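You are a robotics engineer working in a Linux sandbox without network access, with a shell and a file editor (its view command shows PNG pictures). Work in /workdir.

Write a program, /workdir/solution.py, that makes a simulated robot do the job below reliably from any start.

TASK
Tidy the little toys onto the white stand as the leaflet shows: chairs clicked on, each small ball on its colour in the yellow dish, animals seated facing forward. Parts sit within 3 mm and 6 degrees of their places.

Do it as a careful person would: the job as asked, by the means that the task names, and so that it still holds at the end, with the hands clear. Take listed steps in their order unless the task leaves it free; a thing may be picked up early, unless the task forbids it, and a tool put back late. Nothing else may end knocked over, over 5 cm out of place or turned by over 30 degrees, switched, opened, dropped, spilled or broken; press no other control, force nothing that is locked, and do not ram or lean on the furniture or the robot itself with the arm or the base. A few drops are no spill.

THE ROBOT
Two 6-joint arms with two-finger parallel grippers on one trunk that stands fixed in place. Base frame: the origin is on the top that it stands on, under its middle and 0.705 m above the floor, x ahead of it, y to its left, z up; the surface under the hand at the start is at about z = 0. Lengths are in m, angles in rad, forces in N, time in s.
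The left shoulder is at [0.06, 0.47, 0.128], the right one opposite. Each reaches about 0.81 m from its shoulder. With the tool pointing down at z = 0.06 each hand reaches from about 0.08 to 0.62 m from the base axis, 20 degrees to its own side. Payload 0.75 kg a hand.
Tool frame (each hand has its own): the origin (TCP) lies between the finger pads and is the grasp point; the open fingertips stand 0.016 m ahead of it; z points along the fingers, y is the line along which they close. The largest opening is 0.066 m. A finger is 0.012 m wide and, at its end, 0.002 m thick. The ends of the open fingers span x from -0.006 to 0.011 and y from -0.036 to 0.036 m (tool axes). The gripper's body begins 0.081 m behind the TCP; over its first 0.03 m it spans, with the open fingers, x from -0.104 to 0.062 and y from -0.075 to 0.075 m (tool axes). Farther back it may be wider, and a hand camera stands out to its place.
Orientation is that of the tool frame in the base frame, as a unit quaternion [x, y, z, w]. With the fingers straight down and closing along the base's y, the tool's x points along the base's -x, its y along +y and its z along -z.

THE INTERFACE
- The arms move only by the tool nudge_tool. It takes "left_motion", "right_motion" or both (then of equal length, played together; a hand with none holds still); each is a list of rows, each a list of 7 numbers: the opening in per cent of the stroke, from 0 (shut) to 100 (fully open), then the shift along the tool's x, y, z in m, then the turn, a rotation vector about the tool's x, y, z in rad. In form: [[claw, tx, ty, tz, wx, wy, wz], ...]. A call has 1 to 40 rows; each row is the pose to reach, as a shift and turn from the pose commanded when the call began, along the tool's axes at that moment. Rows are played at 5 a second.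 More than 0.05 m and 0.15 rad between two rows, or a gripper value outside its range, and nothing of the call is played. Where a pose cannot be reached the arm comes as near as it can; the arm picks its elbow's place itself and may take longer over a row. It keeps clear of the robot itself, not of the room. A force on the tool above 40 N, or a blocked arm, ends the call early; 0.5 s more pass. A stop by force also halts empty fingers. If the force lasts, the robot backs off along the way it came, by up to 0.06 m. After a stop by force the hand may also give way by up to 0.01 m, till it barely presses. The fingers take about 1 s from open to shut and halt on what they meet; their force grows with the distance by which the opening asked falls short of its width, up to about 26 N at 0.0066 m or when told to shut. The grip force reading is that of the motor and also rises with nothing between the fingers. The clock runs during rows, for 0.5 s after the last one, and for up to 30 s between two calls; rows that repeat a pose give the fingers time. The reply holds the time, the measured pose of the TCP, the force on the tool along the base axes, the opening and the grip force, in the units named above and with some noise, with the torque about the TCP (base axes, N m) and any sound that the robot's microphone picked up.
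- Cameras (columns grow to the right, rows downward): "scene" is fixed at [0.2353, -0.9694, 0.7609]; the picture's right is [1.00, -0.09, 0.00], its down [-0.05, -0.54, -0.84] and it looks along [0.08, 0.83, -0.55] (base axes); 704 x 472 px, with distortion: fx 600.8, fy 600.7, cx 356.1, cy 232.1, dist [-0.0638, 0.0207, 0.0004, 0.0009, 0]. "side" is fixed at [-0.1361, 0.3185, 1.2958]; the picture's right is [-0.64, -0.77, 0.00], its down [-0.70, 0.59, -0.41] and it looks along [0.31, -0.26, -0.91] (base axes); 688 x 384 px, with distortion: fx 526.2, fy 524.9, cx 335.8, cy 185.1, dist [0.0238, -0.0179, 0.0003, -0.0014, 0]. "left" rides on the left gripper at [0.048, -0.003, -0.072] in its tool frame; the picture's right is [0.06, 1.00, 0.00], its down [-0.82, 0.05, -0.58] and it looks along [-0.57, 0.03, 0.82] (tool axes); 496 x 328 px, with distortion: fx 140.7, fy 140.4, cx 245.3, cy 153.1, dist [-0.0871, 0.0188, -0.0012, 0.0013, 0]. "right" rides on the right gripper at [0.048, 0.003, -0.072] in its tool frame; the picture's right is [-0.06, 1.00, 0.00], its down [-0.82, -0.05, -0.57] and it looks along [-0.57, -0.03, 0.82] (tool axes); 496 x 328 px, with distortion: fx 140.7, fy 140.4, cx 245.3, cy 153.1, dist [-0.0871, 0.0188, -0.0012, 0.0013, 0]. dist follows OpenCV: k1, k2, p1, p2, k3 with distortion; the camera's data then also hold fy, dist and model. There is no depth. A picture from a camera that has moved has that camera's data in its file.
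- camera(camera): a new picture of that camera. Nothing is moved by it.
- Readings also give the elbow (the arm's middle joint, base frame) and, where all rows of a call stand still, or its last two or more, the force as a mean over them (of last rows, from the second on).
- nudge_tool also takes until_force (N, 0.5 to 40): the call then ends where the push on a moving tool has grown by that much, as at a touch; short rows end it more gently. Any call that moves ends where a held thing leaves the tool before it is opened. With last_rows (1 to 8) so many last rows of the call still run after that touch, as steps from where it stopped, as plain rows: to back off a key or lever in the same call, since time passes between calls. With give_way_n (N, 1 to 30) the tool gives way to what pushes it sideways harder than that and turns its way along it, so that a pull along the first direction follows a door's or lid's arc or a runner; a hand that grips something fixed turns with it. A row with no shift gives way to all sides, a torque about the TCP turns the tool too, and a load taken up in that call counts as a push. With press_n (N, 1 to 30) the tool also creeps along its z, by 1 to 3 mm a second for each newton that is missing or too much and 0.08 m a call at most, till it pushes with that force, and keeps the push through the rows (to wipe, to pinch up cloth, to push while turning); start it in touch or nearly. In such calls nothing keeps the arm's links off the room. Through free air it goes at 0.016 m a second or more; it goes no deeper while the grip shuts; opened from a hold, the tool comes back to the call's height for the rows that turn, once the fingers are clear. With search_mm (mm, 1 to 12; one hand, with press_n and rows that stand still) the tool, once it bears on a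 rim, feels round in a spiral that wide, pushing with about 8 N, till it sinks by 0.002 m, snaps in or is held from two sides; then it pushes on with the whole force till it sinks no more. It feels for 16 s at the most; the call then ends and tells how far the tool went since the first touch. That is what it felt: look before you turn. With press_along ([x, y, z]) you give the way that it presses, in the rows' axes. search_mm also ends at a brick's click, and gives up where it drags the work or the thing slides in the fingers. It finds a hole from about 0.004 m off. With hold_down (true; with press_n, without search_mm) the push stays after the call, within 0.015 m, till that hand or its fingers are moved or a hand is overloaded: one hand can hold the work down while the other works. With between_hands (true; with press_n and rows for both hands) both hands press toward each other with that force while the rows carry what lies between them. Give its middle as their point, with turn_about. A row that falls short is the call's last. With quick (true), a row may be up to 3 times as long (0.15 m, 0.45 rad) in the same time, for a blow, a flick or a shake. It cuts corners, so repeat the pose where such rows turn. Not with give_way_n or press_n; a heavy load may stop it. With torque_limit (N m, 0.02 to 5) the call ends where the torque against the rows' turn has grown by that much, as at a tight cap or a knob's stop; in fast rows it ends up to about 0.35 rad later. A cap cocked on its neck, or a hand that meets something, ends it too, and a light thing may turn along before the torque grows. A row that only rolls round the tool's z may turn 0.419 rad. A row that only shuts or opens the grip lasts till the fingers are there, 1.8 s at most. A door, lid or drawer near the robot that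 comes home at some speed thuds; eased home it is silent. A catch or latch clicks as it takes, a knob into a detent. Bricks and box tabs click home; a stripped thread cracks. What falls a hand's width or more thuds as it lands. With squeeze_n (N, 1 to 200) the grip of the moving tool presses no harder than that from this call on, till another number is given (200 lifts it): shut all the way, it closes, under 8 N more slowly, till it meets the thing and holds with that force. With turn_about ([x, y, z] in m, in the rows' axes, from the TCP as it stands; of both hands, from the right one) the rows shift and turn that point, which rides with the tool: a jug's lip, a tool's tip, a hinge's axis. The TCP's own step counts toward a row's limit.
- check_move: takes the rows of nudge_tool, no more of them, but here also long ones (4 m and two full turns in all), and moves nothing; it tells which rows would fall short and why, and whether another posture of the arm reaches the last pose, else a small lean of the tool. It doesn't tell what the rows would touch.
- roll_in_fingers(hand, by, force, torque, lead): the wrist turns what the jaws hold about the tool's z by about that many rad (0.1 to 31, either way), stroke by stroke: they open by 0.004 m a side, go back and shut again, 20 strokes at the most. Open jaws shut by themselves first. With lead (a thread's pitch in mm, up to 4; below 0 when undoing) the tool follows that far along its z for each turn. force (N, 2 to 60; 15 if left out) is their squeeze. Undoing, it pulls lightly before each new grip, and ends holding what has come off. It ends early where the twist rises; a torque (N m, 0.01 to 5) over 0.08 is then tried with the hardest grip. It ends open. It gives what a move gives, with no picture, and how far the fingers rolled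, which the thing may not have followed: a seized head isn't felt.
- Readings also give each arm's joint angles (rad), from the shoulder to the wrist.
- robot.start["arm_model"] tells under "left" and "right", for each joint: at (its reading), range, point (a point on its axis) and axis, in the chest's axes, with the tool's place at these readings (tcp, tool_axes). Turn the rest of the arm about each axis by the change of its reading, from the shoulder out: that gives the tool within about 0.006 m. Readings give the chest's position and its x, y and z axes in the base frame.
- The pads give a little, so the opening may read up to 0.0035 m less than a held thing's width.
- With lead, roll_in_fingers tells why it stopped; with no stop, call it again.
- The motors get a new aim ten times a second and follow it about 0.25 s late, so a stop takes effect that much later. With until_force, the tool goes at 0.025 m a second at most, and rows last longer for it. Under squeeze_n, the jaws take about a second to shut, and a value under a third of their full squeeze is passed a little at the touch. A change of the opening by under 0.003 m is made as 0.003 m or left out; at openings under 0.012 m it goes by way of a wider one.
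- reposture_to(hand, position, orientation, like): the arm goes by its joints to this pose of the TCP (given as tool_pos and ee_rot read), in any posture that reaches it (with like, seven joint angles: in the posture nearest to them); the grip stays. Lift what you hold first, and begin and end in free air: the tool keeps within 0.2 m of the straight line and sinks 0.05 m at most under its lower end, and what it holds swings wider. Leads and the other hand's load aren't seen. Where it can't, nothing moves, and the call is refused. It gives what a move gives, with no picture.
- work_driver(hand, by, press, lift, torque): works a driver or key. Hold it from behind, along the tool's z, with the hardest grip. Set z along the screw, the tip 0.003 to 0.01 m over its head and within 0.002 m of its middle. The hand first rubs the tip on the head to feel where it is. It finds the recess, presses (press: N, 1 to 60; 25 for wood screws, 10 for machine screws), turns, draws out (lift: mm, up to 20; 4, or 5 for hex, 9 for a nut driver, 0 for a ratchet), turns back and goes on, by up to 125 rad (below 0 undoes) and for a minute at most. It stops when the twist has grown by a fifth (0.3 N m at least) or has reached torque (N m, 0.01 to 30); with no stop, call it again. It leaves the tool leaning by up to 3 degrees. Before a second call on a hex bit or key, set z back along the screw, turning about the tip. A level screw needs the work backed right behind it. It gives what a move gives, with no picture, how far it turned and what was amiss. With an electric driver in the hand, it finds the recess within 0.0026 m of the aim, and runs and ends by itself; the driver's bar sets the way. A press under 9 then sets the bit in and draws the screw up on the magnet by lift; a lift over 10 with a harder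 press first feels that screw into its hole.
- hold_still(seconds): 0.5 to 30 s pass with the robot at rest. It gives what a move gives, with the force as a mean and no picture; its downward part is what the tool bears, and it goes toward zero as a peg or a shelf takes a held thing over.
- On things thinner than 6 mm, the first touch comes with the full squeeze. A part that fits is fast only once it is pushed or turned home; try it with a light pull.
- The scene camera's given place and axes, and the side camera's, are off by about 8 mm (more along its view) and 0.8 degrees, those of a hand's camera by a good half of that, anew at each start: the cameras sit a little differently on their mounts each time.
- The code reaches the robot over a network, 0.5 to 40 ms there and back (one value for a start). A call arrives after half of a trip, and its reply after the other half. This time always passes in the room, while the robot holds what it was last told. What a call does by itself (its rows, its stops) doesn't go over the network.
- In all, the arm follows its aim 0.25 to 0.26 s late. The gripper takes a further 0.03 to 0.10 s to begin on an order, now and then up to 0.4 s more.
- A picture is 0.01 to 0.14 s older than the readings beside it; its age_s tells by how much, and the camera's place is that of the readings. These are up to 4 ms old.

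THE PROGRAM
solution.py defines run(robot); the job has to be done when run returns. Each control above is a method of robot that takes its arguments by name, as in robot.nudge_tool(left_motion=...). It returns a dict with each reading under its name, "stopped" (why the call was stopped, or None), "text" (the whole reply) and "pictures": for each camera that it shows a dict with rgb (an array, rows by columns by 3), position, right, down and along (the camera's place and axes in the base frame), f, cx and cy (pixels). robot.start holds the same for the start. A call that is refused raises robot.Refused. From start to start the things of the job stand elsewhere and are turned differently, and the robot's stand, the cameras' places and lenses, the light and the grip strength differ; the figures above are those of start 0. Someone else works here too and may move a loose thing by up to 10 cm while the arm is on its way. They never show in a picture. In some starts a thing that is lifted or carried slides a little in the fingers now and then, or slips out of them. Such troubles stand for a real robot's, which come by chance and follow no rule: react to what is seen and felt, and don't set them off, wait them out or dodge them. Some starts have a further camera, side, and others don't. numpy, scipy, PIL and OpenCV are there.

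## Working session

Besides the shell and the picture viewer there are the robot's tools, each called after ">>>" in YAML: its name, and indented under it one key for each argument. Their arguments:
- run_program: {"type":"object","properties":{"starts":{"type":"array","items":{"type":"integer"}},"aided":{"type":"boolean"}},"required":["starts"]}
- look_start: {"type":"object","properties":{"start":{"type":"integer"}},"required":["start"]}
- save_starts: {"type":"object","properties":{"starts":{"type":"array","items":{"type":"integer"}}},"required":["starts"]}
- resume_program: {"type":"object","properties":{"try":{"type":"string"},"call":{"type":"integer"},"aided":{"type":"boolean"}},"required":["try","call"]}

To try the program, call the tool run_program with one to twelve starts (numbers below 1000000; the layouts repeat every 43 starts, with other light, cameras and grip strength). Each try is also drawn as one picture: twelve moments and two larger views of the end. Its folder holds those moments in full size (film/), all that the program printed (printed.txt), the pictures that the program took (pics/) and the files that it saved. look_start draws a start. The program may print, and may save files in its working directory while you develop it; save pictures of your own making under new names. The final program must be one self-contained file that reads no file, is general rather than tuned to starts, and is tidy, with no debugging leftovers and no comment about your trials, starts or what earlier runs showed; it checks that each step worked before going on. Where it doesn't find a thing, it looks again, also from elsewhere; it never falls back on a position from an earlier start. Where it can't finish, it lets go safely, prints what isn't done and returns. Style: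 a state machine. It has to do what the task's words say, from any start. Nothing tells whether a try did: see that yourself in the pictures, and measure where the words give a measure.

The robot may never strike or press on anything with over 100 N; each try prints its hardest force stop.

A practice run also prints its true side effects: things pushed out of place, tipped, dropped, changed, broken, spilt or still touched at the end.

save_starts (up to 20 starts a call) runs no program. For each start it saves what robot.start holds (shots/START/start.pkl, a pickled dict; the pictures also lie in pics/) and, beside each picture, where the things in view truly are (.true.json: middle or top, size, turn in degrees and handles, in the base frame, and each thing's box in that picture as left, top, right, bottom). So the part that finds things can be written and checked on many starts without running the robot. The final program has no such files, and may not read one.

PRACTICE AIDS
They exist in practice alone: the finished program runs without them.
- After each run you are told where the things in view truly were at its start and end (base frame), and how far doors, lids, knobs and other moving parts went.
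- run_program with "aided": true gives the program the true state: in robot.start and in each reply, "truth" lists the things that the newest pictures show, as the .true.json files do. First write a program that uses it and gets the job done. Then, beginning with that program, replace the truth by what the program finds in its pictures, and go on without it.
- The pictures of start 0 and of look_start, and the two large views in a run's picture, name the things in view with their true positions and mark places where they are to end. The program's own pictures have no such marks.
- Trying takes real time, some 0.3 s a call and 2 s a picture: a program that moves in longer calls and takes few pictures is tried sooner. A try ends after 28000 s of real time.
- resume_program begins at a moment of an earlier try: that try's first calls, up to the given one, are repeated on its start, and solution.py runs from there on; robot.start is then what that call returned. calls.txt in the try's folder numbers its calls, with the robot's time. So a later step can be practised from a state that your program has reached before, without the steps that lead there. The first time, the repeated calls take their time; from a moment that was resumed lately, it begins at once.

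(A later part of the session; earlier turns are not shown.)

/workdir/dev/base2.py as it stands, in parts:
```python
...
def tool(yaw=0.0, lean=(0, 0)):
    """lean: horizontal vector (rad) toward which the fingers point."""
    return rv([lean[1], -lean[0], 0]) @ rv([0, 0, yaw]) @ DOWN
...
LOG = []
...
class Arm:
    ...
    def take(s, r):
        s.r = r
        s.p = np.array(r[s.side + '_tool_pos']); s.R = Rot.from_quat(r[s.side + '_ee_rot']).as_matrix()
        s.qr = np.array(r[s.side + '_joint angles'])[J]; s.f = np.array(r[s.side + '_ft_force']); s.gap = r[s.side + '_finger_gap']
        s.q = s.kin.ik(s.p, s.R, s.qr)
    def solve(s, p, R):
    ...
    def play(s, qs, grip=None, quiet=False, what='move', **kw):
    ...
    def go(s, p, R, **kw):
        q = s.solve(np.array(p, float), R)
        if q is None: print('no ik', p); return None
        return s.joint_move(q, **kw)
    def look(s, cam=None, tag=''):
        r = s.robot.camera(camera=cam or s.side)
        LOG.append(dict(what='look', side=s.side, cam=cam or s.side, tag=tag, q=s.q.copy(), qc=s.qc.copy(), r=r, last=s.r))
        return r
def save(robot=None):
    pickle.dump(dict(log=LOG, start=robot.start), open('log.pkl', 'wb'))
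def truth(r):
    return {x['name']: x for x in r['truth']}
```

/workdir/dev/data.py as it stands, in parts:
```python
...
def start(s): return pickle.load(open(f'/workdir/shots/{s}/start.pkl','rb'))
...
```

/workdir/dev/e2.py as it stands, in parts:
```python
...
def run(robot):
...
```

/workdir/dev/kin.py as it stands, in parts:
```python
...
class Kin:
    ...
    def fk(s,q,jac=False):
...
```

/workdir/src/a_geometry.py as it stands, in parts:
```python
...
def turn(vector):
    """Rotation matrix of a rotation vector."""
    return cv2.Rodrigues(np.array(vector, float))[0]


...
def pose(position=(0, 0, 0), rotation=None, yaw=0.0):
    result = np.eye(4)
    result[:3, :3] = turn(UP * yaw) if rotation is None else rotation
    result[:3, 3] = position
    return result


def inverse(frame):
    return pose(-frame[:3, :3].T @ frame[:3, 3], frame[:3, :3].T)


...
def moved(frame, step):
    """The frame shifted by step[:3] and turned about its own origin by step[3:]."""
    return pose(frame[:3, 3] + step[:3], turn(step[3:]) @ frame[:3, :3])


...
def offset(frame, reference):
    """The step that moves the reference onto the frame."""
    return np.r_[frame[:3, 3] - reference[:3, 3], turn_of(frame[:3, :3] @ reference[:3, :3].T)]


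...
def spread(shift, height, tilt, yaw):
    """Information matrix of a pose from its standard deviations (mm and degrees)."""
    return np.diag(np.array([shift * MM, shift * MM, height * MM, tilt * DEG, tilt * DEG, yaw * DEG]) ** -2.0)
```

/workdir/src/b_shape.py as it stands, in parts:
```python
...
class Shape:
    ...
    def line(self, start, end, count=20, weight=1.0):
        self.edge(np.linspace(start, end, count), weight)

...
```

```bash
cd /workdir; cat dev/ba.py dev/kin.py dev/base2.py dev/e2.py dev/data.py
```

```text
from models import *
import data,pickle
np.set_printoptions(precision=1,suppress=True,linewidth=190)
def draw(view,pic,items,sc=3,crop=True,marks=True):
    im=pic['rgb'][...,::-1].astype('float32');im=np.clip(im*235/np.percentile(im,99.5),0,255).astype('uint8')
    im=cv2.resize(im,None,fx=sc,fy=sc,interpolation=cv2.INTER_CUBIC);allp=[]
    for k,(sh,fr) in enumerate(items):
        if not(sh.curves or sh.ovals):continue
        o=Outline(view,sh,fr,items[:k]+items[k+1:])
        if len(o.points)<3:continue
        px,_=o.place(fr);m,_,t=o.measure(fr,2)
        if k==0:allp=px
        for a,b,w in zip(px,m,t):
            cv2.circle(im,tuple(np.rint(((a+.5)*sc-.5)*4).astype(int)),3,(0,255,0) if w>0 and norm(a-b)<.7 else (255,0,255),-1,cv2.LINE_AA,2)
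    if crop and len(allp):
        c=(allp.min(0)+allp.max(0))/2*sc;h=int(np.ptp(allp,axis=0).max()*sc/2*1.25)+6
        im=cv2.getRectSubPix(im,(2*h,2*h),(float(c[0]),float(c[1])))
    return im
def sheet(ims,path,cols,size=None):
    ims=[cv2.resize(i,size,interpolation=cv2.INTER_AREA if i.shape[0]>size[1] else cv2.INTER_CUBIC) if size else i for i in ims]
    while len(ims)%cols:ims.append(ims[0]*0)
    cv2.imwrite(path,np.vstack([np.hstack(ims[i:i+cols]) for i in range(0,len(ims),cols)]))
def adjust(obs,build,p,free,prior,iters=5,reaches=(2,2),sig=5.):
    """obs: dicts with view, frame, others, expected, arg. Joint fit of poses and shape parameters."""
    p=dict(p);p0=dict(p)
    for it in range(iters):
        args={o.get('arg') for o in obs};mk=lambda q,a:build(q,a) if a else build(q)
        sh={a:mk(p,a) for a in args};shs={a:[mk({**p,k:p[k]+.05},a) for k in free] for a in args}
        H=np.eye(len(free))/sig**2;g=np.array([p0[k]-p[k] for k in free])/sig**2;ss=[]
        for o in obs:
            s=sh[o.get('arg')];v=o['view'];pr=o.get('prior',prior)
            f=Fit([v],s,o['frame'],pr,o.get('others',()),reaches,o.get('expected'));o['frame']=f.frame;o['fit']=f
            if f.support<.45:continue
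            ol=Outline(v,s,f.frame,o.get('others',()));m,n,t=ol.measure(f.frame,2);miss,Jp=f._rows(ol,m,n)
            w=ol.weight*t/(1+(miss/.5)**2/2)**2;eye=apply(inverse(f.frame),v.frame[:3,3]);px=ol.place(f.frame)[0]
            Js=np.stack([((v.project(apply(f.frame,q.contour(eye)[0][ol.index]))-px)*n).sum(1)/.05 for q in shs[o.get('arg')]],1)
            A=(Jp.T*w)@Jp+pr;B=(Jp.T*w)@Js;gp=Jp.T@(w*miss)-pr@offset(f.frame,o.get('expected',f.frame))
            H+=(Js.T*w)@Js-B.T@np.linalg.solve(A,B);g+=Js.T@(w*miss)-B.T@np.linalg.solve(A,gp)
            ss.append((f.support,np.sqrt((w*miss**2).sum()/w.sum())))
        d=np.linalg.solve(H,g)
        for k,x in zip(free,d):p[k]+=float(np.clip(x*1.3,-2.5,2.5))
        print(it,len(ss),'of',len(obs),np.mean(ss,0)*100,'step %.2f'%abs(d).max())
    sd=np.sqrt(np.diag(np.linalg.inv(H)))
    print(', '.join('%s=%.2f(%.2f)'%(k,p[k],s) for k,s in zip(free,sd)))
    return p
P_FING.update(xt0=-1.27,xt1=8.45,y0=0.1,xc=-26.2,yc=6.5,xd=19.9,yd=24.9)
U=np.array([MM,MM,MM,DEG,DEG,DEG])
def tp(st,s):return pose(st[s+'_tool_pos'],Rotation.from_quat(st[s+'_ee_rot']).as_matrix())
def mount_of(st,side):
    v=View(st['pictures'][side]);v.frame=inverse(tp(st,side))@v.frame
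    f=Fit([v],fingers(P_FING,st[side+'_finger_gap']*1000),np.eye(4),spread(4,4,.3,.3),(),(18,14,10,6,4,2.5,2))
    return inverse(f.frame)@v.frame, v.frame
def load_run(path):
    D=pickle.load(open(path+'/log.pkl','rb'));st=D['start'];M={s:mount_of(st,s) for s in('left','right')};out=[]
    for e in D['log']:
        if e['what']!='look' or e['cam'] not in M:continue
        s=e['cam'];pic=e['r']['pictures'][s];v=View(pic);T=v.frame@inverse(M[s][1]);T=tp(e['last'],s);v.frame=T@M[s][0]
        gap=e['last'][s+'_finger_gap']*1000
        out.append(dict(view=v,pic=pic,tool=T,mount=M[s][0],tag=e['tag'],q=e['q'],qc=e['qc'],side=s,gap=gap,truth={t['name']:t for t in e['r'].get('truth',[])},hand=(fingers(P_FING,gap),T),run=path,start=st))
    return out
import numpy as np
from scipy.spatial.transform import Rotation as Rot
J=[0,1,3,4,5,6]
def rv(w): return Rot.from_rotvec(w).as_matrix()
class Kin:
    def __init__(s,start,side):
        m=start['arm_model'][side]; A=np.array(start['chest axes']).T; c=np.array(start['chest position'])
        A=np.eye(3); c=np.array([0,0,c[2]])
        s.q0=np.array(m['at'])[J]; s.pt=np.array(m['point'])[J]@A.T+c; s.ax=np.array(m['axis'])[J]@A.T
        s.ax/=np.linalg.norm(s.ax,axis=1)[:,None]
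        s.p0=A@np.array(m['tcp'])+c; s.R0=Rot.from_matrix(A@np.array(m['tool_axes']).T).as_matrix()
    def fk(s,q,jac=False):
        R=np.eye(3);t=np.zeros(3);ax=[];pt=[]
        for k in range(6):
            ax.append(R@s.ax[k]);pt.append(R@s.pt[k]+t)
            Q=rv(s.ax[k]*(q[k]-s.q0[k])); t=t+R@(s.pt[k]-Q@s.pt[k]); R=R@Q
        p=R@s.p0+t; R=R@s.R0
        if jac:
            ax=np.array(ax);pt=np.array(pt)
            return p,R,np.hstack([np.cross(ax,p-pt),ax]).T
        return p,R
    def ik(s,p,R,q):
        q=np.array(q,float)
        for i in range(30):
            pp,RR,Jm=s.fk(q,True)
            e=np.r_[p-pp,Rot.from_matrix(R@RR.T).as_rotvec()]
            d=np.linalg.solve(Jm.T@Jm+1e-8*np.eye(6),Jm.T@e); q+=d*min(1,0.5/(abs(d).max()+1e-12))
            if abs(d).max()<1e-7:break
        return q
import pickle, time, os, sys
sys.path.insert(0, '/workdir/dev')
import numpy as np
from kin import *
np.set_printoptions(precision=1, suppress=True, linewidth=190)
DOWN = np.diag([-1.0, 1, -1])
def tool(yaw=0.0, lean=(0, 0)):
    """lean: horizontal vector (rad) toward which the fingers point."""
    return rv([lean[1], -lean[0], 0]) @ rv([0, 0, yaw]) @ DOWN
def logR(R): return Rot.from_matrix(R).as_rotvec()
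LOG = []
LIM = np.array([[-3.0, 3.0], [-1.75, 1.18], [0.45, 3.0], [-2.9, 2.9], [-1.78, 2.15], [-3.0, 3.0]])
class Arm:
    def __init__(s, robot, side):
        s.robot, s.side = robot, side
        s.kin = Kin(robot.start, side)
        s.take(robot.start)
        s.cp, s.cR, s.grip = s.p.copy(), s.R.copy(), 100
        s.qc = s.q.copy()
    def take(s, r):
        s.r = r
        s.p = np.array(r[s.side + '_tool_pos']); s.R = Rot.from_quat(r[s.side + '_ee_rot']).as_matrix()
        s.qr = np.array(r[s.side + '_joint angles'])[J]; s.f = np.array(r[s.side + '_ft_force']); s.gap = r[s.side + '_finger_gap']
        s.q = s.kin.ik(s.p, s.R, s.qr)
    def solve(s, p, R):
        w = p - 0.2 * R[:, 2] - s.kin.pt[1]
        if np.linalg.norm(w) > 0.595: return None
        az = np.arctan2(w[1], w[0]) * s.kin.ax[0][2]
        for roll in (0, 2, -2):
            q = s.kin.ik(p, R, [az, 0.1, 1.4, 0, 1.5, roll])
            q[5] = (q[5] + np.pi) % (2 * np.pi) - np.pi
            pp, RR = s.kin.fk(q)
            if np.linalg.norm(pp - p) < 1e-4 and (q > LIM[:, 0]).all() and (q < LIM[:, 1]).all() and abs(q[3]) < 1.4 and q[4] > 0.3: return q
    def play(s, qs, grip=None, quiet=False, what='move', **kw):
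        s.grip = s.grip if grip is None else grip
        rows = []
        for q in qs:
            p, R = s.kin.fk(q)
            rows.append([float(v) for v in (s.grip, *(s.cR.T @ (p - s.cp)), *logR(s.cR.T @ R))])
        r = s.robot.nudge_tool(**{s.side + '_motion': rows}, **kw)
        q0 = s.q.copy()
        s.cp, s.cR, s.qc = p, R, np.array(q)
        s.take(r)
        LOG.append(dict(what=what, side=s.side, qc=s.qc.copy(), q=s.q.copy(), r=r, n=len(rows)))
        if not quiet:
            print(len(LOG) - 1, what, s.side, 't%.1f' % r['clock'], 'p', s.p * 1000, 'dq', (s.q - q0) * 1000, 'lag', (s.qc - s.q) * 1000, 'f', s.f, 'gap', s.gap, r['stopped'])
        return r
    def joint_move(s, q, grip=None, step=0.04, hold=0, **kw):
        q0 = s.qc.copy()
        n = 1
        while True:
            qs = [q0 + (q - q0) * k / n for k in range(n + 1)]
            P = [s.kin.fk(x) for x in qs]
            if all(np.linalg.norm(a[0] - b[0]) < step and np.linalg.norm(logR(a[1].T @ b[1])) < 0.14 for a, b in zip(P, P[1:])): break
            n += 1
        qs = qs[1:] + qs[-1:] * hold
        for i in range(0, len(qs), 18):
            r = s.play(qs[i:i + 18], grip, **kw)
        return r
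    def go(s, p, R, **kw):
        q = s.solve(np.array(p, float), R)
        if q is None: print('no ik', p); return None
        return s.joint_move(q, **kw)
    def look(s, cam=None, tag=''):
        r = s.robot.camera(camera=cam or s.side)
        LOG.append(dict(what='look', side=s.side, cam=cam or s.side, tag=tag, q=s.q.copy(), qc=s.qc.copy(), r=r, last=s.r))
        return r
def save(robot=None):
    pickle.dump(dict(log=LOG, start=robot.start), open('log.pkl', 'wb'))
def truth(r):
    return {x['name']: x for x in r['truth']}
import sys; sys.path.insert(0, '/workdir/dev')
from base2 import *
HAND = np.array([[x, y, z] for x in (-.01, .012) for y in (-.038, .038) for z in (.016,)] + [[x, y, -.03] for x in (-.025, .025) for y in (-.06, -.033, .033, .06)]
                + [[x, y, -.075] for x in (-.03, 0, .03) for y in (-.075, -.04, 0, .04, .075)] + [[.062, 0, -.07], [-.104, .02, -.095], [-.104, -.02, -.095]])
def clear(p, R, T):
    P = HAND @ R.T + p
    m = P[:, 2].min() - 0.02
    for t in T.values():
        c = np.array(t['centre']); r = max(t['size'][:2]) / 2; top = t['foot_top_z'][1]
        if t['name'].startswith('tray'): continue
        m = min(m, np.maximum(np.linalg.norm(P[:, :2] - c[:2], axis=1) - r, P[:, 2] - top).min())
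    return min(m, (0.52 + 0.72 * P[:, 2] - P[:, 0]).min())
def orbit(A, T, name, leans, naz, d=0.055):
    c = np.array(T[name]['centre'])
    for lean in leans:
        got = []
        for az in np.arange(naz) * 2 * np.pi / naz + lean:
            R = tool(az, np.radians(lean) * np.array([np.cos(az), np.sin(az)]))
            p = c - R @ np.array([0.022, 0, d])
            q = A.solve(p, R)
            if q is not None and clear(p, R, T) > 0.018: got.append((q[5], q, p, R))
        got.sort(key=lambda g: g[0])
        print(name, lean, len(got))
        for _, q, p, R in got:
            qs = [A.qc + (q - A.qc) * k / 12 for k in range(13)]
            if min(clear(*A.kin.fk(x), T) for x in qs) < 0.015:
                up = A.solve(A.cp + [0, 0, 0.07], A.cR); up2 = A.solve(p + [0, 0, 0.07], R)
                if up is None or up2 is None: continue
                A.joint_move(up, quiet=True); A.joint_move(up2, quiet=True)
            A.joint_move(q, hold=2, quiet=True); A.look(tag=name)
def run(robot):
    T = truth(robot.start)
    L, R = Arm(robot, 'left'), Arm(robot, 'right')
    try:
        R.go([0.22, -0.42, 0.25], tool())
        near = min(['little brown bear', 'little white rabbit'], key=lambda n: T[n]['centre'][0])
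        chair = min(['little red chair', 'little blue chair'], key=lambda n: T[n]['centre'][0])
        L.go([0.25, 0.05, 0.2], tool())
        orbit(L, T, near, [0, 25, 50], 10, 0.07)
        orbit(L, T, chair, [0, 40], 5)
        orbit(L, T, 'little yellow dish', [0, 35], 4)
        orbit(L, T, 'white toy stand', [0, 25], 6, 0.075)
        L.go([0.3, 0.06, 0.12], tool())
        rng = np.random.default_rng(0)
        b = np.array([3.5, 20, 8, 2, 5, 4]) * 1e-3
        for k in range(12):
            p = np.array([0.3, 0.06, 0.12]) + rng.normal(0, 0.003, 3)
            qt = L.solve(p, tool())
            for it in range(5):
                e = qt - L.q; lag = L.qc - L.q; sg = np.sign(e)
                want = np.where(abs(e) > np.array([0.5, 1.5, 1, 2, 2, 3]) * 1e-3, sg * np.maximum(b, sg * lag), 0.5 * lag)
                L.play([qt + want] * 2, quiet=True, what='fine')
                print('fine', k, it, 'e0', e * 1000, 'e', (qt - L.q) * 1000, 'lag', (L.qc - L.q) * 1000, 'perr', (L.p - p) * 1000)
            L.look(tag='fine')
    finally:
        save(robot)
import pickle,json,glob,cv2,numpy as np
from scipy.spatial.transform import Rotation as Rot
NAMES={'stand':'white toy stand','dish':'little yellow dish','red chair':'little red chair','blue chair':'little blue chair','pink ball':'small pink spiky ball','blue ball':'small blue spiky ball','green ball':'small green spiky ball','bear':'little brown bear','rabbit':'little white rabbit'}
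def start(s): return pickle.load(open(f'/workdir/shots/{s}/start.pkl','rb'))
def things(s):
    T={}
    for f in sorted(glob.glob(f'/workdir/shots/{s}/pics/*.true.json')):
        for t in json.load(open(f))['things']: T[t['name']]=t
    return T
def tpose(t):
    M=np.eye(4);M[:3,:3]=Rot.from_euler('z',t['yaw'],degrees=True).as_matrix();M[:3,3]=t['centre']
    if 'ball' not in t['name']: M[2,3]=t['foot_top_z'][0]
    else: M[:3,:3]=np.eye(3)
    return M
def proj(p,P):
    R=np.array([p['right'],p['down'],p['along']]);X=(P-p['position'])@R.T
    K=np.array([[p['f'],0,p['cx']],[0,p['fy'],p['cy']],[0,0,1]])
    return cv2.projectPoints(X.reshape(-1,3),np.zeros(3),np.zeros(3),K,np.array(p['dist']))[0].reshape(P.shape[:-1]+(2,))
```

View /workdir/start0/pics/000_scene.png

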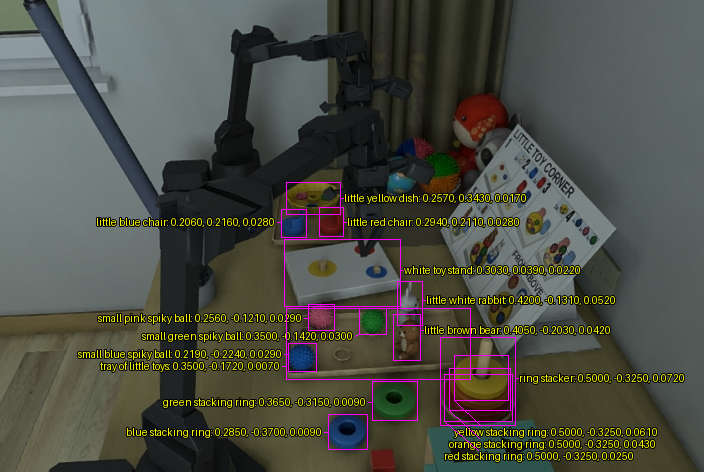

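```bash
cd /workdir; cat m_stand.py; python -c "
import pickle
D=pickle.load(open('dev/standobs.pkl','rb'));print(len(D));
import collections
print(collections.Counter((d['run'],d['side']) for d in D))
s=pickle.load(open('shots/0/start.pkl','rb'));print(s.keys());print(s['arm_model']);print(s['text'])
"; ls v | head -80
```

```text
import sys;sys.path.insert(0,'/workdir/dev')
from ba import *
obs=[]
sh=stand(P_STAND)
for r in('006_start3','006_start8'):
    for o in load_run('runs/'+r):
        t=o['truth'].get('white toy stand')
        if not t:continue
        M=data.tpose(t);o['true']=M;o['others']=[o['hand']]
        best=None
        for yaw in(-5,0,5):
            D=o['tool']@pose(yaw=yaw*DEG)@inverse(o['tool'])
            f=Fit([o['view']],sh,D@M,spread(10,10,2,4),o['others'],(14,10,7,5,3,2))
            if best is None or f.count>best.count:best=f
        o['frame']=best.frame
        if best.support>.4 and best.count>80:obs.append(o)
p=adjust(obs,stand,P_STAND,['cx','cy','cr','dy','dr','peg','pegh','dp','flat','dph','h2','wb','lb','l'],spread(30,30,10,10),5,(2.5,2),3)
sh=stand(p)
for o in obs:
    Tt=o['true']@inverse(o['frame'])@o['tool'];d=offset(Tt,o['tool'])/U;R=o['tool'][:3,:3]
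    print(o['run'][-1],o['tag'][-5:],'%.2f %3d'%(o['fit'].support,o['fit'].count),'q',o['q'].round(1),'world',d,'toolrot',R.T@d[3:],'lag',((o['qc']-o['q'])*1000).round())
sheet([draw(o['view'],o['pic'],[(sh,o['frame']),o['hand']],2,False) for o in obs[10:34:6]],'v/a.png',2)
pickle.dump([{k:o[k] for k in('true','frame','tool','q','qc','run','side','mount','tag')}|dict(info=o['fit'].information) for o in obs],open('dev/standobs.pkl','wb'))
59
Counter({('runs/006_start3', 'left'): 33, ('runs/006_start8', 'left'): 26})
dict_keys(['stopped', 'text', 'clock', 'left_tool_pos', 'left_ee_rot', 'left_ft_force', 'left_moment', 'left_finger_gap', 'left_grip_force', 'left_joint angles', 'left_elbow', 'right_tool_pos', 'right_ee_rot', 'right_ft_force', 'right_moment', 'right_finger_gap', 'right_grip_force', 'right_joint angles', 'right_elbow', 'chest position', 'chest axes', 'pictures', 'arm_model'])
{'left': {'at': [0.91124, 0.36442, 0.0, 0.94352, 0.0007, 1.84708, 0.91019], 'range': [[-3.05433, 3.05433], [-1.81514, 1.22173], [0.0, 0.0], [0.03491, 3.10669], [-3.05433, 3.05433], [-1.8326, 2.19911], [-3.05433, 3.05433]], 'point': [[0.06, 0.47, -0.048], [0.06, 0.47, 0.0], [0.06, 0.47, 0.0], [0.1596, 0.3415, 0.2591], [0.278, 0.1889, 0.3111], [0.3371, 0.1126, 0.3371], [0.3362, 0.1136, 0.2323]], 'axis': [[0.0, 0.0, -1.0], [0.7903, 0.6127, 0.0], [0.0, 0.0, 0.0], [0.7903, 0.6127, 0.0], [-0.5917, 0.7631, -0.2599], [0.7904, 0.6126, -0.0006], [0.0087, -0.0102, 0.9999]], 'slides': [False, False, False, False, False, False, False], 'tcp': [0.3355, 0.1146, 0.1373], 'tool_axes': [[-1.0, 0.0005, 0.0079], [0.0005, 0.9999, 0.0102], [-0.0079, 0.0102, -0.9999]]}, 'right': {'at': [0.88907, 0.20211, 0.0, 1.33169, 0.00122, 1.62124, 0.88733], 'range': [[-3.05433, 3.05433], [-1.81514, 1.22173], [0.0, 0.0], [0.03491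, 3.10669], [-3.05433, 3.05433], [-1.8326, 2.19911], [-3.05433, 3.05433]], 'point': [[0.06, -0.47, -0.048], [0.06, -0.47, 0.0], [0.06, -0.47, 0.0], [0.1347, -0.3779, 0.282], [0.2607, -0.2227, 0.2894], [0.3236, -0.1451, 0.2931], [0.3226, -0.1461, 0.1883]], 'axis': [[0.0, 0.0, 1.0], [-0.7765, 0.6301, 0.0], [0.0, 0.0, 0.0], [-0.7765, 0.6301, 0.0], [0.6297, 0.776, 0.037], [-0.7765, 0.6301, 0.0013], [-0.0095, -0.0096, -0.9999]], 'slides': [False, False, False, False, False, False, False], 'tcp': [0.3218, -0.1471, 0.0933], 'tool_axes': [[-1.0, -0.001, 0.0087], [-0.0011, 1.0, -0.0096], [-0.0087, -0.0096, -0.9999]]}}
clock: 0.0
left_tool_pos: [0.3355, 0.1146, 0.2655]
left_ee_rot: [0.0, 1.0, 0.005, -0.005]
left_ft_force: [-1.0, -0.3, 0.0]
left_moment: [0.0, -0.02, -0.01]
left_finger_gap: 0.0661
left_grip_force: 0.0
left_joint angles: [0.911, 0.365, 0.0, 0.944, 0.0, 1.847, 0.909]
left_elbow: [0.1599, 0.341, 0.387]
right_tool_pos: [0.3218, -0.1472, 0.2213]
right_ee_rot: [0.0, 1.0, -0.005, -0.004]
right_ft_force: [0.9, 0.5, 0.7]
right_moment: [-0.01, 0.0, -0.01]
right_finger_gap: 0.0661
right_grip_force: 0.1
right_joint angles: [0.888, 0.202, 0.0, 1.332, 0.002, 1.621, 0.887]
right_elbow: [0.1349, -0.378, 0.4101]
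chest position: [-0.0001, -0.0001, 0.1279]
chest axes: [[1.0, -0.0002, 0.0], [0.0002, 1.0, 0.0], [0.0, 0.0, 1.0]]
a.png
b.png
c.png
o3.png
o8.png
```

```bash
cd /workdir; cat > m_arm.py <<'EOF'
import sys;sys.path.insert(0,'/workdir/dev')
from ba import *
from kin import Kin
from scipy.optimize import least_squares
D=pickle.load(open('dev/standobs.pkl','rb'))
np.set_printoptions(precision=2)
def grav(K,q):
    p,R,Jm=K.fk(q,True)
    # crude torques: masses at tool and wrist, elbow
    out=np.zeros(6)
    w=p-.12*R[:,2]
    R_=np.eye(3);t=np.zeros(3);ax=[];pt=[]
    for k in range(6):
        ax.append(R_@K.ax[k]);pt.append(R_@K.pt[k]+t)
        Q=turn(K.ax[k]*(q[k]-K.q0[k])); t=t+R_@(K.pt[k]-Q@K.pt[k]); R_=R_@Q
    for m,c,n in((.8,(pt[1]+pt[2])/2,2),(.8,pt[3],3),(.4,pt[4],4),(.9,w+R[:,0]*-.01,6)):
        for k in range(n): out[k]+=np.cross(c-pt[k],[0,0,-9.8*m])@ax[k]
    return out
for run in('runs/006_start3','runs/006_start8'):
    st=pickle.load(open(run+'/log.pkl','rb'))['start'];K=Kin(st,'left')
    O=[d for d in D if d['run']==run]
    G=[grav(K,o['q']) for o in O]
    for name,use in(('off',[1,0,0,0,1]),('off+mount',[1,0,1,0,1]),('off+flex+mount',[1,1,1,0,1]),('off+mount+base',[1,0,1,1,1]),('all',[1,1,1,1,1])):
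        sig=np.r_[np.full(6,5*DEG),np.full(6,.02),np.array([2,2,2,.3,.3,.3])*U,np.array([5,5,5,1,1,1])*U,np.array([.5,.5,2,.01,.01,.4])*U]*np.repeat(np.array(use)+1e-6,6)
        def res(x,raw=False):
            z=x*sig;out=[]
            for o,g in zip(O,G):
                p,R=K.fk(o['q']+z[:6]+z[6:12]*g);T=moved(np.eye(4),z[18:24])@pose(p,R)@moved(np.eye(4),z[12:18])
                S=moved(o['true'],z[24:]);pred=o['tool']@inverse(T)@S
                e=offset(pred,o['frame'])
                C=np.linalg.inv(o['info']+spread(30,30,10,10))+np.diag((np.array([.1,.1,.1,.05,.05,.05])*U)**2)
                out.append(e/U if raw else np.linalg.solve(np.linalg.cholesky(C),e))
            return np.array(out) if raw else np.r_[np.concatenate(out),x]
        s=least_squares(res,np.zeros(30),loss='soft_l1');z=s.x*sig
        e=res(s.x,True)
        print(run[-1],name,'cost %.0f'%s.cost,'med',np.median(abs(e),0),'\n   off',z[:6]/DEG,'flex',z[6:12]*1e3,'\n   mount',z[12:18]/U,'base',z[18:24]/U,'stand',z[24:]/U)
EOF
python m_arm.py
```

```text
3 off cost 131 med [0.36 0.21 0.26 0.11 0.17 0.07] 
   off [ 0.09 -0.08 -0.16 -0.18  0.11  4.51] flex [-0.  0. -0. -0. -0.  0.] 
   mount [-0. -0.  0.  0. -0.  0.] base [-0.  0. -0.  0. -0.  0.] stand [ 0.05 -0.08  2.77 -0.    0.    0.05]
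3 off+mount cost 73 med [0.13 0.18 0.25 0.16 0.13 0.07] 
   off [ 0.1  -0.01 -0.33 -0.19  0.3   4.49] flex [-0. -0.  0. -0. -0. -0.] 
   mount [-0.35  0.13 -1.46  0.17 -0.05 -0.01] base [-0. -0.  0.  0. -0. -0.] stand [ 0.15 -0.19  4.48 -0.    0.    0.03]
3 off+flex+mount cost 71 med [0.12 0.15 0.21 0.14 0.12 0.07] 
   off [ 0.11 -0.04 -0.6  -0.2   0.26  4.49] flex [ 0.   -0.    1.15  1.09 -0.67  0.17] 
   mount [-0.37  0.1  -1.45  0.17 -0.05 -0.01] base [ 0. -0.  0.  0. -0.  0.] stand [ 0.04 -0.06  4.41 -0.    0.    0.02]
3 off+mount+base cost 69 med [0.17 0.17 0.24 0.12 0.1  0.07] 
   off [ 0.11 -0.1  -0.32 -0.17  0.31  4.46] flex [-0.  0.  0. -0. -0. -0.] 
   mount [-0.33  0.13 -1.37  0.18 -0.06 -0.01] base [-0.    0.32 -4.74  0.12 -0.01  0.01] stand [-0.   -0.    0.57 -0.    0.    0.01]
3 all cost 67 med [0.12 0.18 0.17 0.11 0.1  0.07] 
   off [ 0.11 -0.33 -0.58 -0.19  0.31  4.46] flex [-0.    0.1   1.1  -1.15 -1.74  0.24] 
   mount [-0.33  0.1  -1.67  0.17 -0.05 -0.01] base [-0.05  0.2  -5.8   0.2   0.06  0.02] stand [ 0.   -0.    0.64 -0.    0.    0.01]
8 off cost 125 med [0.2  0.2  0.13 0.06 0.08 0.07] 
   off [-0.47 -0.04 -0.01  4.16 -2.21 -8.14] flex [-0. -0.  0. -0. -0. -0.] 
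   mount [-0. -0. -0.  0. -0. -0.] base [ 0. -0. -0. -0.  0. -0.] stand [ 1.37 -8.4   1.04 -0.    0.   -1.26]
8 off+mount cost 93 med [0.17 0.07 0.13 0.1  0.09 0.05] 
   off [-0.5  -0.02 -0.01  4.21 -2.17 -8.17] flex [-0. -0. -0. -0. -0.  0.] 
   mount [-0.09 -0.08 -0.39  0.14 -0.06  0.02] base [-0.  0. -0.  0. -0. -0.] stand [ 1.37 -8.44  1.21 -0.01  0.01 -1.25]
8 off+flex+mount cost 92 med [0.15 0.05 0.16 0.08 0.09 0.05] 
   off [-0.51  0.11 -0.52  4.21 -2.19 -8.17] flex [ 0.   -0.24  1.81  1.41 -2.97 -0.5 ] 
   mount [-0.09 -0.1  -0.36  0.14 -0.08  0.02] base [ 0.  0.  0.  0. -0. -0.] stand [ 1.37 -8.31  1.04 -0.01  0.01 -1.24]
8 off+mount+base cost 64 med [0.16 0.06 0.18 0.09 0.09 0.05] 
   off [-0.77  0.1  -0.07  4.27 -2.16 -8.16] flex [-0. -0.  0. -0. -0.  0.] 
   mount [-0.14  0.04 -0.33  0.22 -0.05  0.02] base [-1.98  1.1  -1.54  0.1  -0.2   0.92] stand [ 0.02 -0.01  0.24 -0.    0.   -0.05]
8 all cost 60 med [0.13 0.08 0.17 0.07 0.11 0.05] 
   off [-0.77  0.51 -0.91  4.3  -2.16 -8.15] flex [ 0.   -0.4   2.51 -0.33 -1.85 -0.4 ] 
   mount [-0.19 -0.01 -0.64  0.2  -0.06  0.02] base [-1.95  1.3  -1.17  0.03 -0.28  0.91] stand [ 0.02 -0.01  0.18 -0.    0.   -0.04]
```

```bash
cd /workdir; cat > dev/e3.py <<'EOF'
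import sys; sys.path.insert(0, '/workdir/dev')
from base2 import *
def run(robot):
    T = truth(robot.start)
    L, R = Arm(robot, 'left'), Arm(robot, 'right')
    out = open('notes.txt', 'w')
    try:
        R.go([0.25, -0.2, 0.25], tool(), quiet=True)
        L.go([0.3, 0.12, 0.2], tool(), quiet=True)
        for A in (L, R):
            for g in (100, 85, 70, 55, 40, 25, 10, 0, 100):
                A.play([A.qc] * 6, grip=g, quiet=True); A.look(tag='gap')
        q0 = L.qc.copy()
        step = np.array([0.7, 3, 2, 1, 1.2, 1.2]) * 1e-3
        k = 0
        for d, n in ((1, 20), (-1, 40), (1, 40), (-1, 20)):
            for i in range(n):
                k += d
                L.play([q0 + k * step], quiet=True, what='stair')
        rng = np.random.default_rng(1)
        for i in range(50):
            n = int(rng.choice([1, 3, 6]))
            q = q0 + rng.uniform(-1, 1, 6) * np.array([12, 45, 30, 20, 20, 20]) * 1e-3
            a = L.qc.copy()
            try:
                L.play([a + (q - a) * (j + 1) / (n + 1) for j in range(n + 1)], quiet=True, what='rand')
            except robot.Refused:
                continue
            L.play([q], quiet=True, what='hold')
        for i in range(4):
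            r = robot.hold_still(seconds=3); L.take(r); LOG.append(dict(what='still', side='left', qc=L.qc.copy(), q=L.q.copy(), r=r, n=0))
        for p in ([0.3, 0.12, 0.2], [0.3, 0.12, 0.21], [0.25, 0.2, 0.18]):
            r = robot.reposture_to(hand='left', position=p, orientation=[0, 1, 0, 0])
            L.take(r); L.cp, L.cR = np.array(p), tool(); L.qc = L.solve(L.cp, L.cR)
            print('repos', r['clock'], L.p * 1000, (L.qc - L.q) * 1000, L.f, file=out); print(r['text'], file=out)
            L.play([L.qc] * 2, quiet=True); print('after', r['clock'], L.p * 1000, (L.qc - L.q) * 1000, L.f, file=out)
        r = robot.check_move(left_motion=[[100, 0, 0, 0.01, 0, 0, 0], [100, -0.6, 0, 0, 0, 0, 0]]); print(r, file=out)
    finally:
        save(robot)
EOF
cp dev/e3.py solution.py
```

```text
(no output)
```

>>> run_program:
  starts: [0,8]
  aided: true

```text
start 0: the program ran to its end; ended at 248 s after 269 calls; force stops 0; side effects: none; picture: runs/007_start0/film.png
truly, at the start (base frame, m): white toy stand middle [0.303, 0.039, 0.022], turned -79.0 degrees; little yellow dish middle [0.257, 0.343, 0.017], turned -68.0 degrees; small pink spiky ball middle [0.256, -0.121, 0.029], turned 145.0 degrees; small blue spiky ball middle [0.219, -0.224, 0.029], turned -90.0 degrees; small green spiky ball middle [0.35, -0.142, 0.03], turned -90.0 degrees; little brown bear middle [0.405, -0.203, 0.042], turned -75.0 degrees; little white rabbit middle [0.42, -0.131, 0.052], turned 66.0 degrees; little red chair middle [0.294, 0.211, 0.028], turned -81.0 degrees; little blue chair middle [0.206, 0.216, 0.028], turned -113.0 degrees; tray of little toys middle [0.35, -0.172, 0.007], turned -90.0 degrees; green stacking ring middle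 [0.365, -0.315, 0.009], turned -90.0 degrees; yellow stacking ring middle [0.5, -0.325, 0.061], turned -90.0 degrees; orange stacking ring middle [0.5, -0.325, 0.043], turned -90.0 degrees; blue stacking ring middle [0.285, -0.37, 0.009], turned -90.0 degrees; red stacking ring middle [0.5, -0.325, 0.025], turned -90.0 degrees; ring stacker middle [0.5, -0.325, 0.072], turned -90.0 degrees
truly, at the end (base frame, m): white toy stand middle [0.303, 0.039, 0.022], turned -79.0 degrees; little yellow dish middle [0.257, 0.343, 0.017], turned -68.0 degrees; small pink spiky ball middle [0.256, -0.121, 0.029], turned 145.0 degrees; small blue spiky ball middle [0.219, -0.224, 0.029], turned -90.0 degrees; small green spiky ball middle [0.35, -0.142, 0.03], turned -90.0 degrees; little brown bear middle [0.405, -0.203, 0.042], turned -75.0 degrees; little white rabbit middle [0.42, -0.131, 0.052], turned 66.0 degrees; little red chair middle [0.294, 0.211, 0.028], turned -81.0 degrees; little blue chair middle [0.206, 0.216, 0.028], turned -113.0 degrees; tray of little chairs middle [0.255, 0.293, 0.007], turned -93.0 degrees; tray of little toys middle [0.35, -0.172, 0.007], turned -90.0 degrees; green stacking ring middle [0.365, -0.315, 0.009], turned -90.0 degrees; blue stacking ring middle [0.285, -0.37, 0.009], turned -90.0 degrees; teal fish ball middle [0.478, 0.384, 0.052], turned -90.0 degrees; yellow stacking ring middle [0.5, -0.325, 0.061], turned -90.0 degrees; red cube block middle [0.33, -0.44, 0.016], turned -90.0 degrees

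start 8: the program ran to its end; ended at 247 s after 269 calls; force stops 0; side effects: none; picture: runs/007_start8/film.png
truly, at the start (base frame, m): white toy stand middle [0.378, 0.067, 0.022], turned 87.0 degrees; little yellow dish middle [0.28, 0.375, 0.017], turned -65.0 degrees; small pink spiky ball middle [0.269, -0.163, 0.029], turned -48.0 degrees; small blue spiky ball middle [0.472, -0.21, 0.029], turned 87.0 degrees; small green spiky ball middle [0.398, -0.123, 0.029], turned 132.0 degrees; little brown bear middle [0.405, -0.203, 0.042], turned -75.0 degrees; little white rabbit middle [0.21, -0.001, 0.047], turned 88.0 degrees; little red chair middle [0.193, 0.139, 0.023], turned -8.0 degrees; little blue chair middle [0.236, 0.245, 0.028], turned -110.0 degrees; tray of little toys middle [0.35, -0.172, 0.007], turned -90.0 degrees; green stacking ring middle [0.365, -0.315, 0.009], turned -90.0 degrees; yellow stacking ring middle [0.5, -0.325, 0.061], turned -90.0 degrees; blue stacking ring middle [0.285, -0.37, 0.009], turned -90.0 degrees; orange stacking ring middle [0.5, -0.325, 0.043], turned -90.0 degrees; tray of little chairs middle [0.28, 0.325, 0.007], turned -90.0 degrees; red stacking ring middle [0.5, -0.325, 0.025], turned -90.0 degrees
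truly, at the end (base frame, m): white toy stand middle [0.378, 0.067, 0.022], turned 87.0 degrees; little yellow dish middle [0.28, 0.375, 0.017], turned -65.0 degrees; small pink spiky ball middle [0.269, -0.163, 0.029], turned -48.0 degrees; small blue spiky ball middle [0.472, -0.21, 0.029], turned 87.0 degrees; small green spiky ball middle [0.398, -0.123, 0.029], turned 132.0 degrees; little brown bear middle [0.405, -0.203, 0.042], turned -75.0 degrees; little white rabbit middle [0.21, -0.001, 0.047], turned 88.0 degrees; little red chair middle [0.193, 0.139, 0.023], turned -8.0 degrees; little blue chair middle [0.236, 0.245, 0.028], turned -110.0 degrees; tray of little chairs middle [0.28, 0.325, 0.007], turned -90.0 degrees; tray of little toys middle [0.35, -0.172, 0.007], turned -90.0 degrees; green stacking ring middle [0.365, -0.315, 0.009], turned -90.0 degrees; blue stacking ring middle [0.285, -0.37, 0.009], turned -90.0 degrees; teal fish ball middle [0.478, 0.384, 0.052], turned -90.0 degrees; yellow stacking ring middle [0.5, -0.325, 0.061], turned -90.0 degrees; red cube block middle [0.33, -0.44, 0.016], turned -90.0 degrees
```

```bash
cd /workdir; cat runs/007_start0/notes.txt | cut -c1-600 | head -60; python -c "import matplotlib; print(matplotlib.__version__)"
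```

```text
repos 243.4 [301.6 118.6 200.3] [ 2.1 -3.   5.2 -1.7  3.9 -1.9] [ 1.3 -0.9  2.8]
clock: 243.4
left_tool_pos: [0.3016, 0.1186, 0.2003]
left_ee_rot: [-0.002, 1.0, -0.003, 0.001]
left_ft_force: [1.3, -0.9, 2.8]
left_moment: [-0.16, -0.07, -0.02]
left_finger_gap: 0.0661
left_grip_force: 0.1
left_joint angles: [0.967, 0.225, 0.0, 1.37, 0.003, 1.539, 0.97]
left_elbow: [0.131, 0.367, 0.4068]
right_tool_pos: [0.2507, -0.2021, 0.2515]
right_ee_rot: [-0.001, 1.0, 0.001, 0.0]
right_ft_force: [0.0, 0.2, -0.3]
right_moment: [0.02, 0.0, 0.0]
right_finger_gap: 0.0661
right_grip_force: 0.0
right_joint angles: [0.951, -0.099, 0.0, 1.607, 0.002, 1.634, 0.949]
right_elbow: [0.0772, -0.446, 0.4321]
chest position: [-0.0001, -0.0001, 0.1279]
chest axes: [[1.0, 0.0, 0.0], [0.0, 1.0, 0.0], [0.0, 0.0, 1.0]]
after 243.4 [300.9 118.8 199.6] [ 1.  -1.   0.1 -1.7  7.  -3. ] [ 0.4 -1.1  2.1]
repos 245.1 [299.2 121.4 203.7] [  1.3  -2.2 -17.9  -2.1   9.   -2.7] [-5.4  8.7 -4.5]
clock: 245.1
left_tool_pos: [0.2992, 0.1214, 0.2037]
left_ee_rot: [-0.002, 1.0, 0.004, -0.004]
left_ft_force: [-5.4, 8.7, -4.5]
left_moment: [-0.22, -0.05, 0.01]
left_finger_gap: 0.0661
left_grip_force: 0.0
left_joint angles: [0.969, 0.225, 0.0, 1.358, 0.002, 1.571, 0.97]
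left_elbow: [0.131, 0.367, 0.4068]
right_tool_pos: [0.2507, -0.2022, 0.2515]
right_ee_rot: [-0.001, 1.0, 0.001, 0.0]
right_ft_force: [0.5, 0.5, 0.1]
right_moment: [0.01, 0.02, 0.01]
right_finger_gap: 0.0661
right_grip_force: 0.1
right_joint angles: [0.951, -0.099, 0.0, 1.607, 0.002, 1.634, 0.949]
right_elbow: [0.0772, -0.446, 0.4321]
chest position: [-0.0001, -0.0001, 0.1279]
chest axes: [[1.0, 0.0, 0.0], [0.0, 1.0, 0.0], [0.0, 0.0, 1.0]]
after 245.1 [299.3 121.3 204.1] [  1.4  -2.7 -15.9  -2.1   7.5  -2.6] [-4.8  7.5 -4.3]
repos 247.2 [249.8 197.4 169.9] [ -4.  -33.8   3.7  -1.6  -2.7  -7.7] [ 5.5 -7.8  1.3]
clock: 247.2
left_tool_pos: [0.2498, 0.1974, 0.1699]
left_ee_rot: [-0.002, 1.0, 0.013, -0.01]
left_ft_force: [5.5, -7.8, 1.3]
left_moment: [0.15, 0.19, 0.03]
left_finger_gap: 0.0661
left_grip_force: 0.1
left_joint angles: [0.962, -0.049, 0.0, 1.826, 0.002, 1.398, 0.963]
left_elbow: [0.086, 0.433, 0.431]
right_tool_pos: [0.2507, -0.2021, 0.2515]
right_ee_rot: [-0.001, 1.0, 0.001, 0.0]
right_ft_force: [-0.7, -0.1, -0.5]
right_moment: [-0.03, 0.0, 0.0]
right_finger_gap: 0.0661
right_grip_force: 0.0
right_joint angles: [0.951, -0.099, 0.0, 1.607, 0.002, 1.634, 0.949]
right_elbow: [0.0772, -0.446, 0.4321]Traceback (most recent call last):
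  File "<string>", line 1, in <module>
    import matplotlib; print(matplotlib.__version__)
    ^^^^^^^^^^^^^^^^^
ModuleNotFoundError: No module named 'matplotlib'
```

```bash
cd /workdir; cat > dev/plot.py <<'EOF'
import cv2,numpy as np
COL=[(200,60,0),(0,0,220),(0,150,0),(0,140,220),(150,0,150),(90,90,90)]
def panel(series,title='',size=(420,260),line=True):
    im=np.full((size[1],size[0],3),255,'uint8')
    X=np.concatenate([s[0] for s in series]);Y=np.concatenate([s[1] for s in series])
    x0,x1,y0,y1=X.min(),X.max()+1e-9,Y.min(),Y.max()+1e-9
    f=lambda x,y:(int(45+(x-x0)/(x1-x0)*(size[0]-55)),int(size[1]-20-(y-y0)/(y1-y0)*(size[1]-40)))
    def ticks(a,b):
        s=10**np.floor(np.log10((b-a)/4));s*=[1,2,5,10][int(np.searchsorted([1.3,2.8,6],(b-a)/4/s))];return np.arange(np.ceil(a/s)*s,b,s)
    for y in ticks(y0,y1):cv2.line(im,f(x0,y),f(x1,y),(225,)*3);cv2.putText(im,'%g'%round(y,4),(2,f(x0,y)[1]+4),0,.38,(0,0,0))
    for x in ticks(x0,x1):cv2.line(im,f(x,y0),f(x,y1),(225,)*3);cv2.putText(im,'%g'%round(x,4),(f(x,y0)[0]-8,size[1]-5),0,.38,(0,0,0))
    for (x,y),c in zip(series,COL*3):
        P=[f(a,b) for a,b in zip(x,y)]
        for p in P:cv2.circle(im,p,2,c,-1)
        if line:cv2.polylines(im,[np.array(P)],False,c,1,cv2.LINE_AA)
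    cv2.putText(im,title,(50,13),0,.45,(0,0,0));return im
def grid(ims,cols,path):
    ims=list(ims)
    while len(ims)%cols:ims.append(ims[0]*0+255)
    cv2.imwrite(path,np.vstack([np.hstack(ims[i:i+cols]) for i in range(0,len(ims),cols)]))
EOF
cat > t.py <<'EOF'
import sys;sys.path.insert(0,'dev')
from plot import *
import pickle
L=[pickle.load(open(f'runs/007_start{s}/log.pkl','rb'))['log'] for s in(0,8)]
ims=[]
for j in range(6):
    S=[]
    for l in L:
        E=[e for e in l if e['what']=='stair'];S.append((np.arange(len(E)),np.array([(e['qc'][j]-e['q'][j])*1e3 for e in E])))
    ims.append(panel(S,'lag joint %d'%j,(500,280)))
grid(ims,3,'v/a.png')
EOF
python t.py
```

```text
(no output)
```

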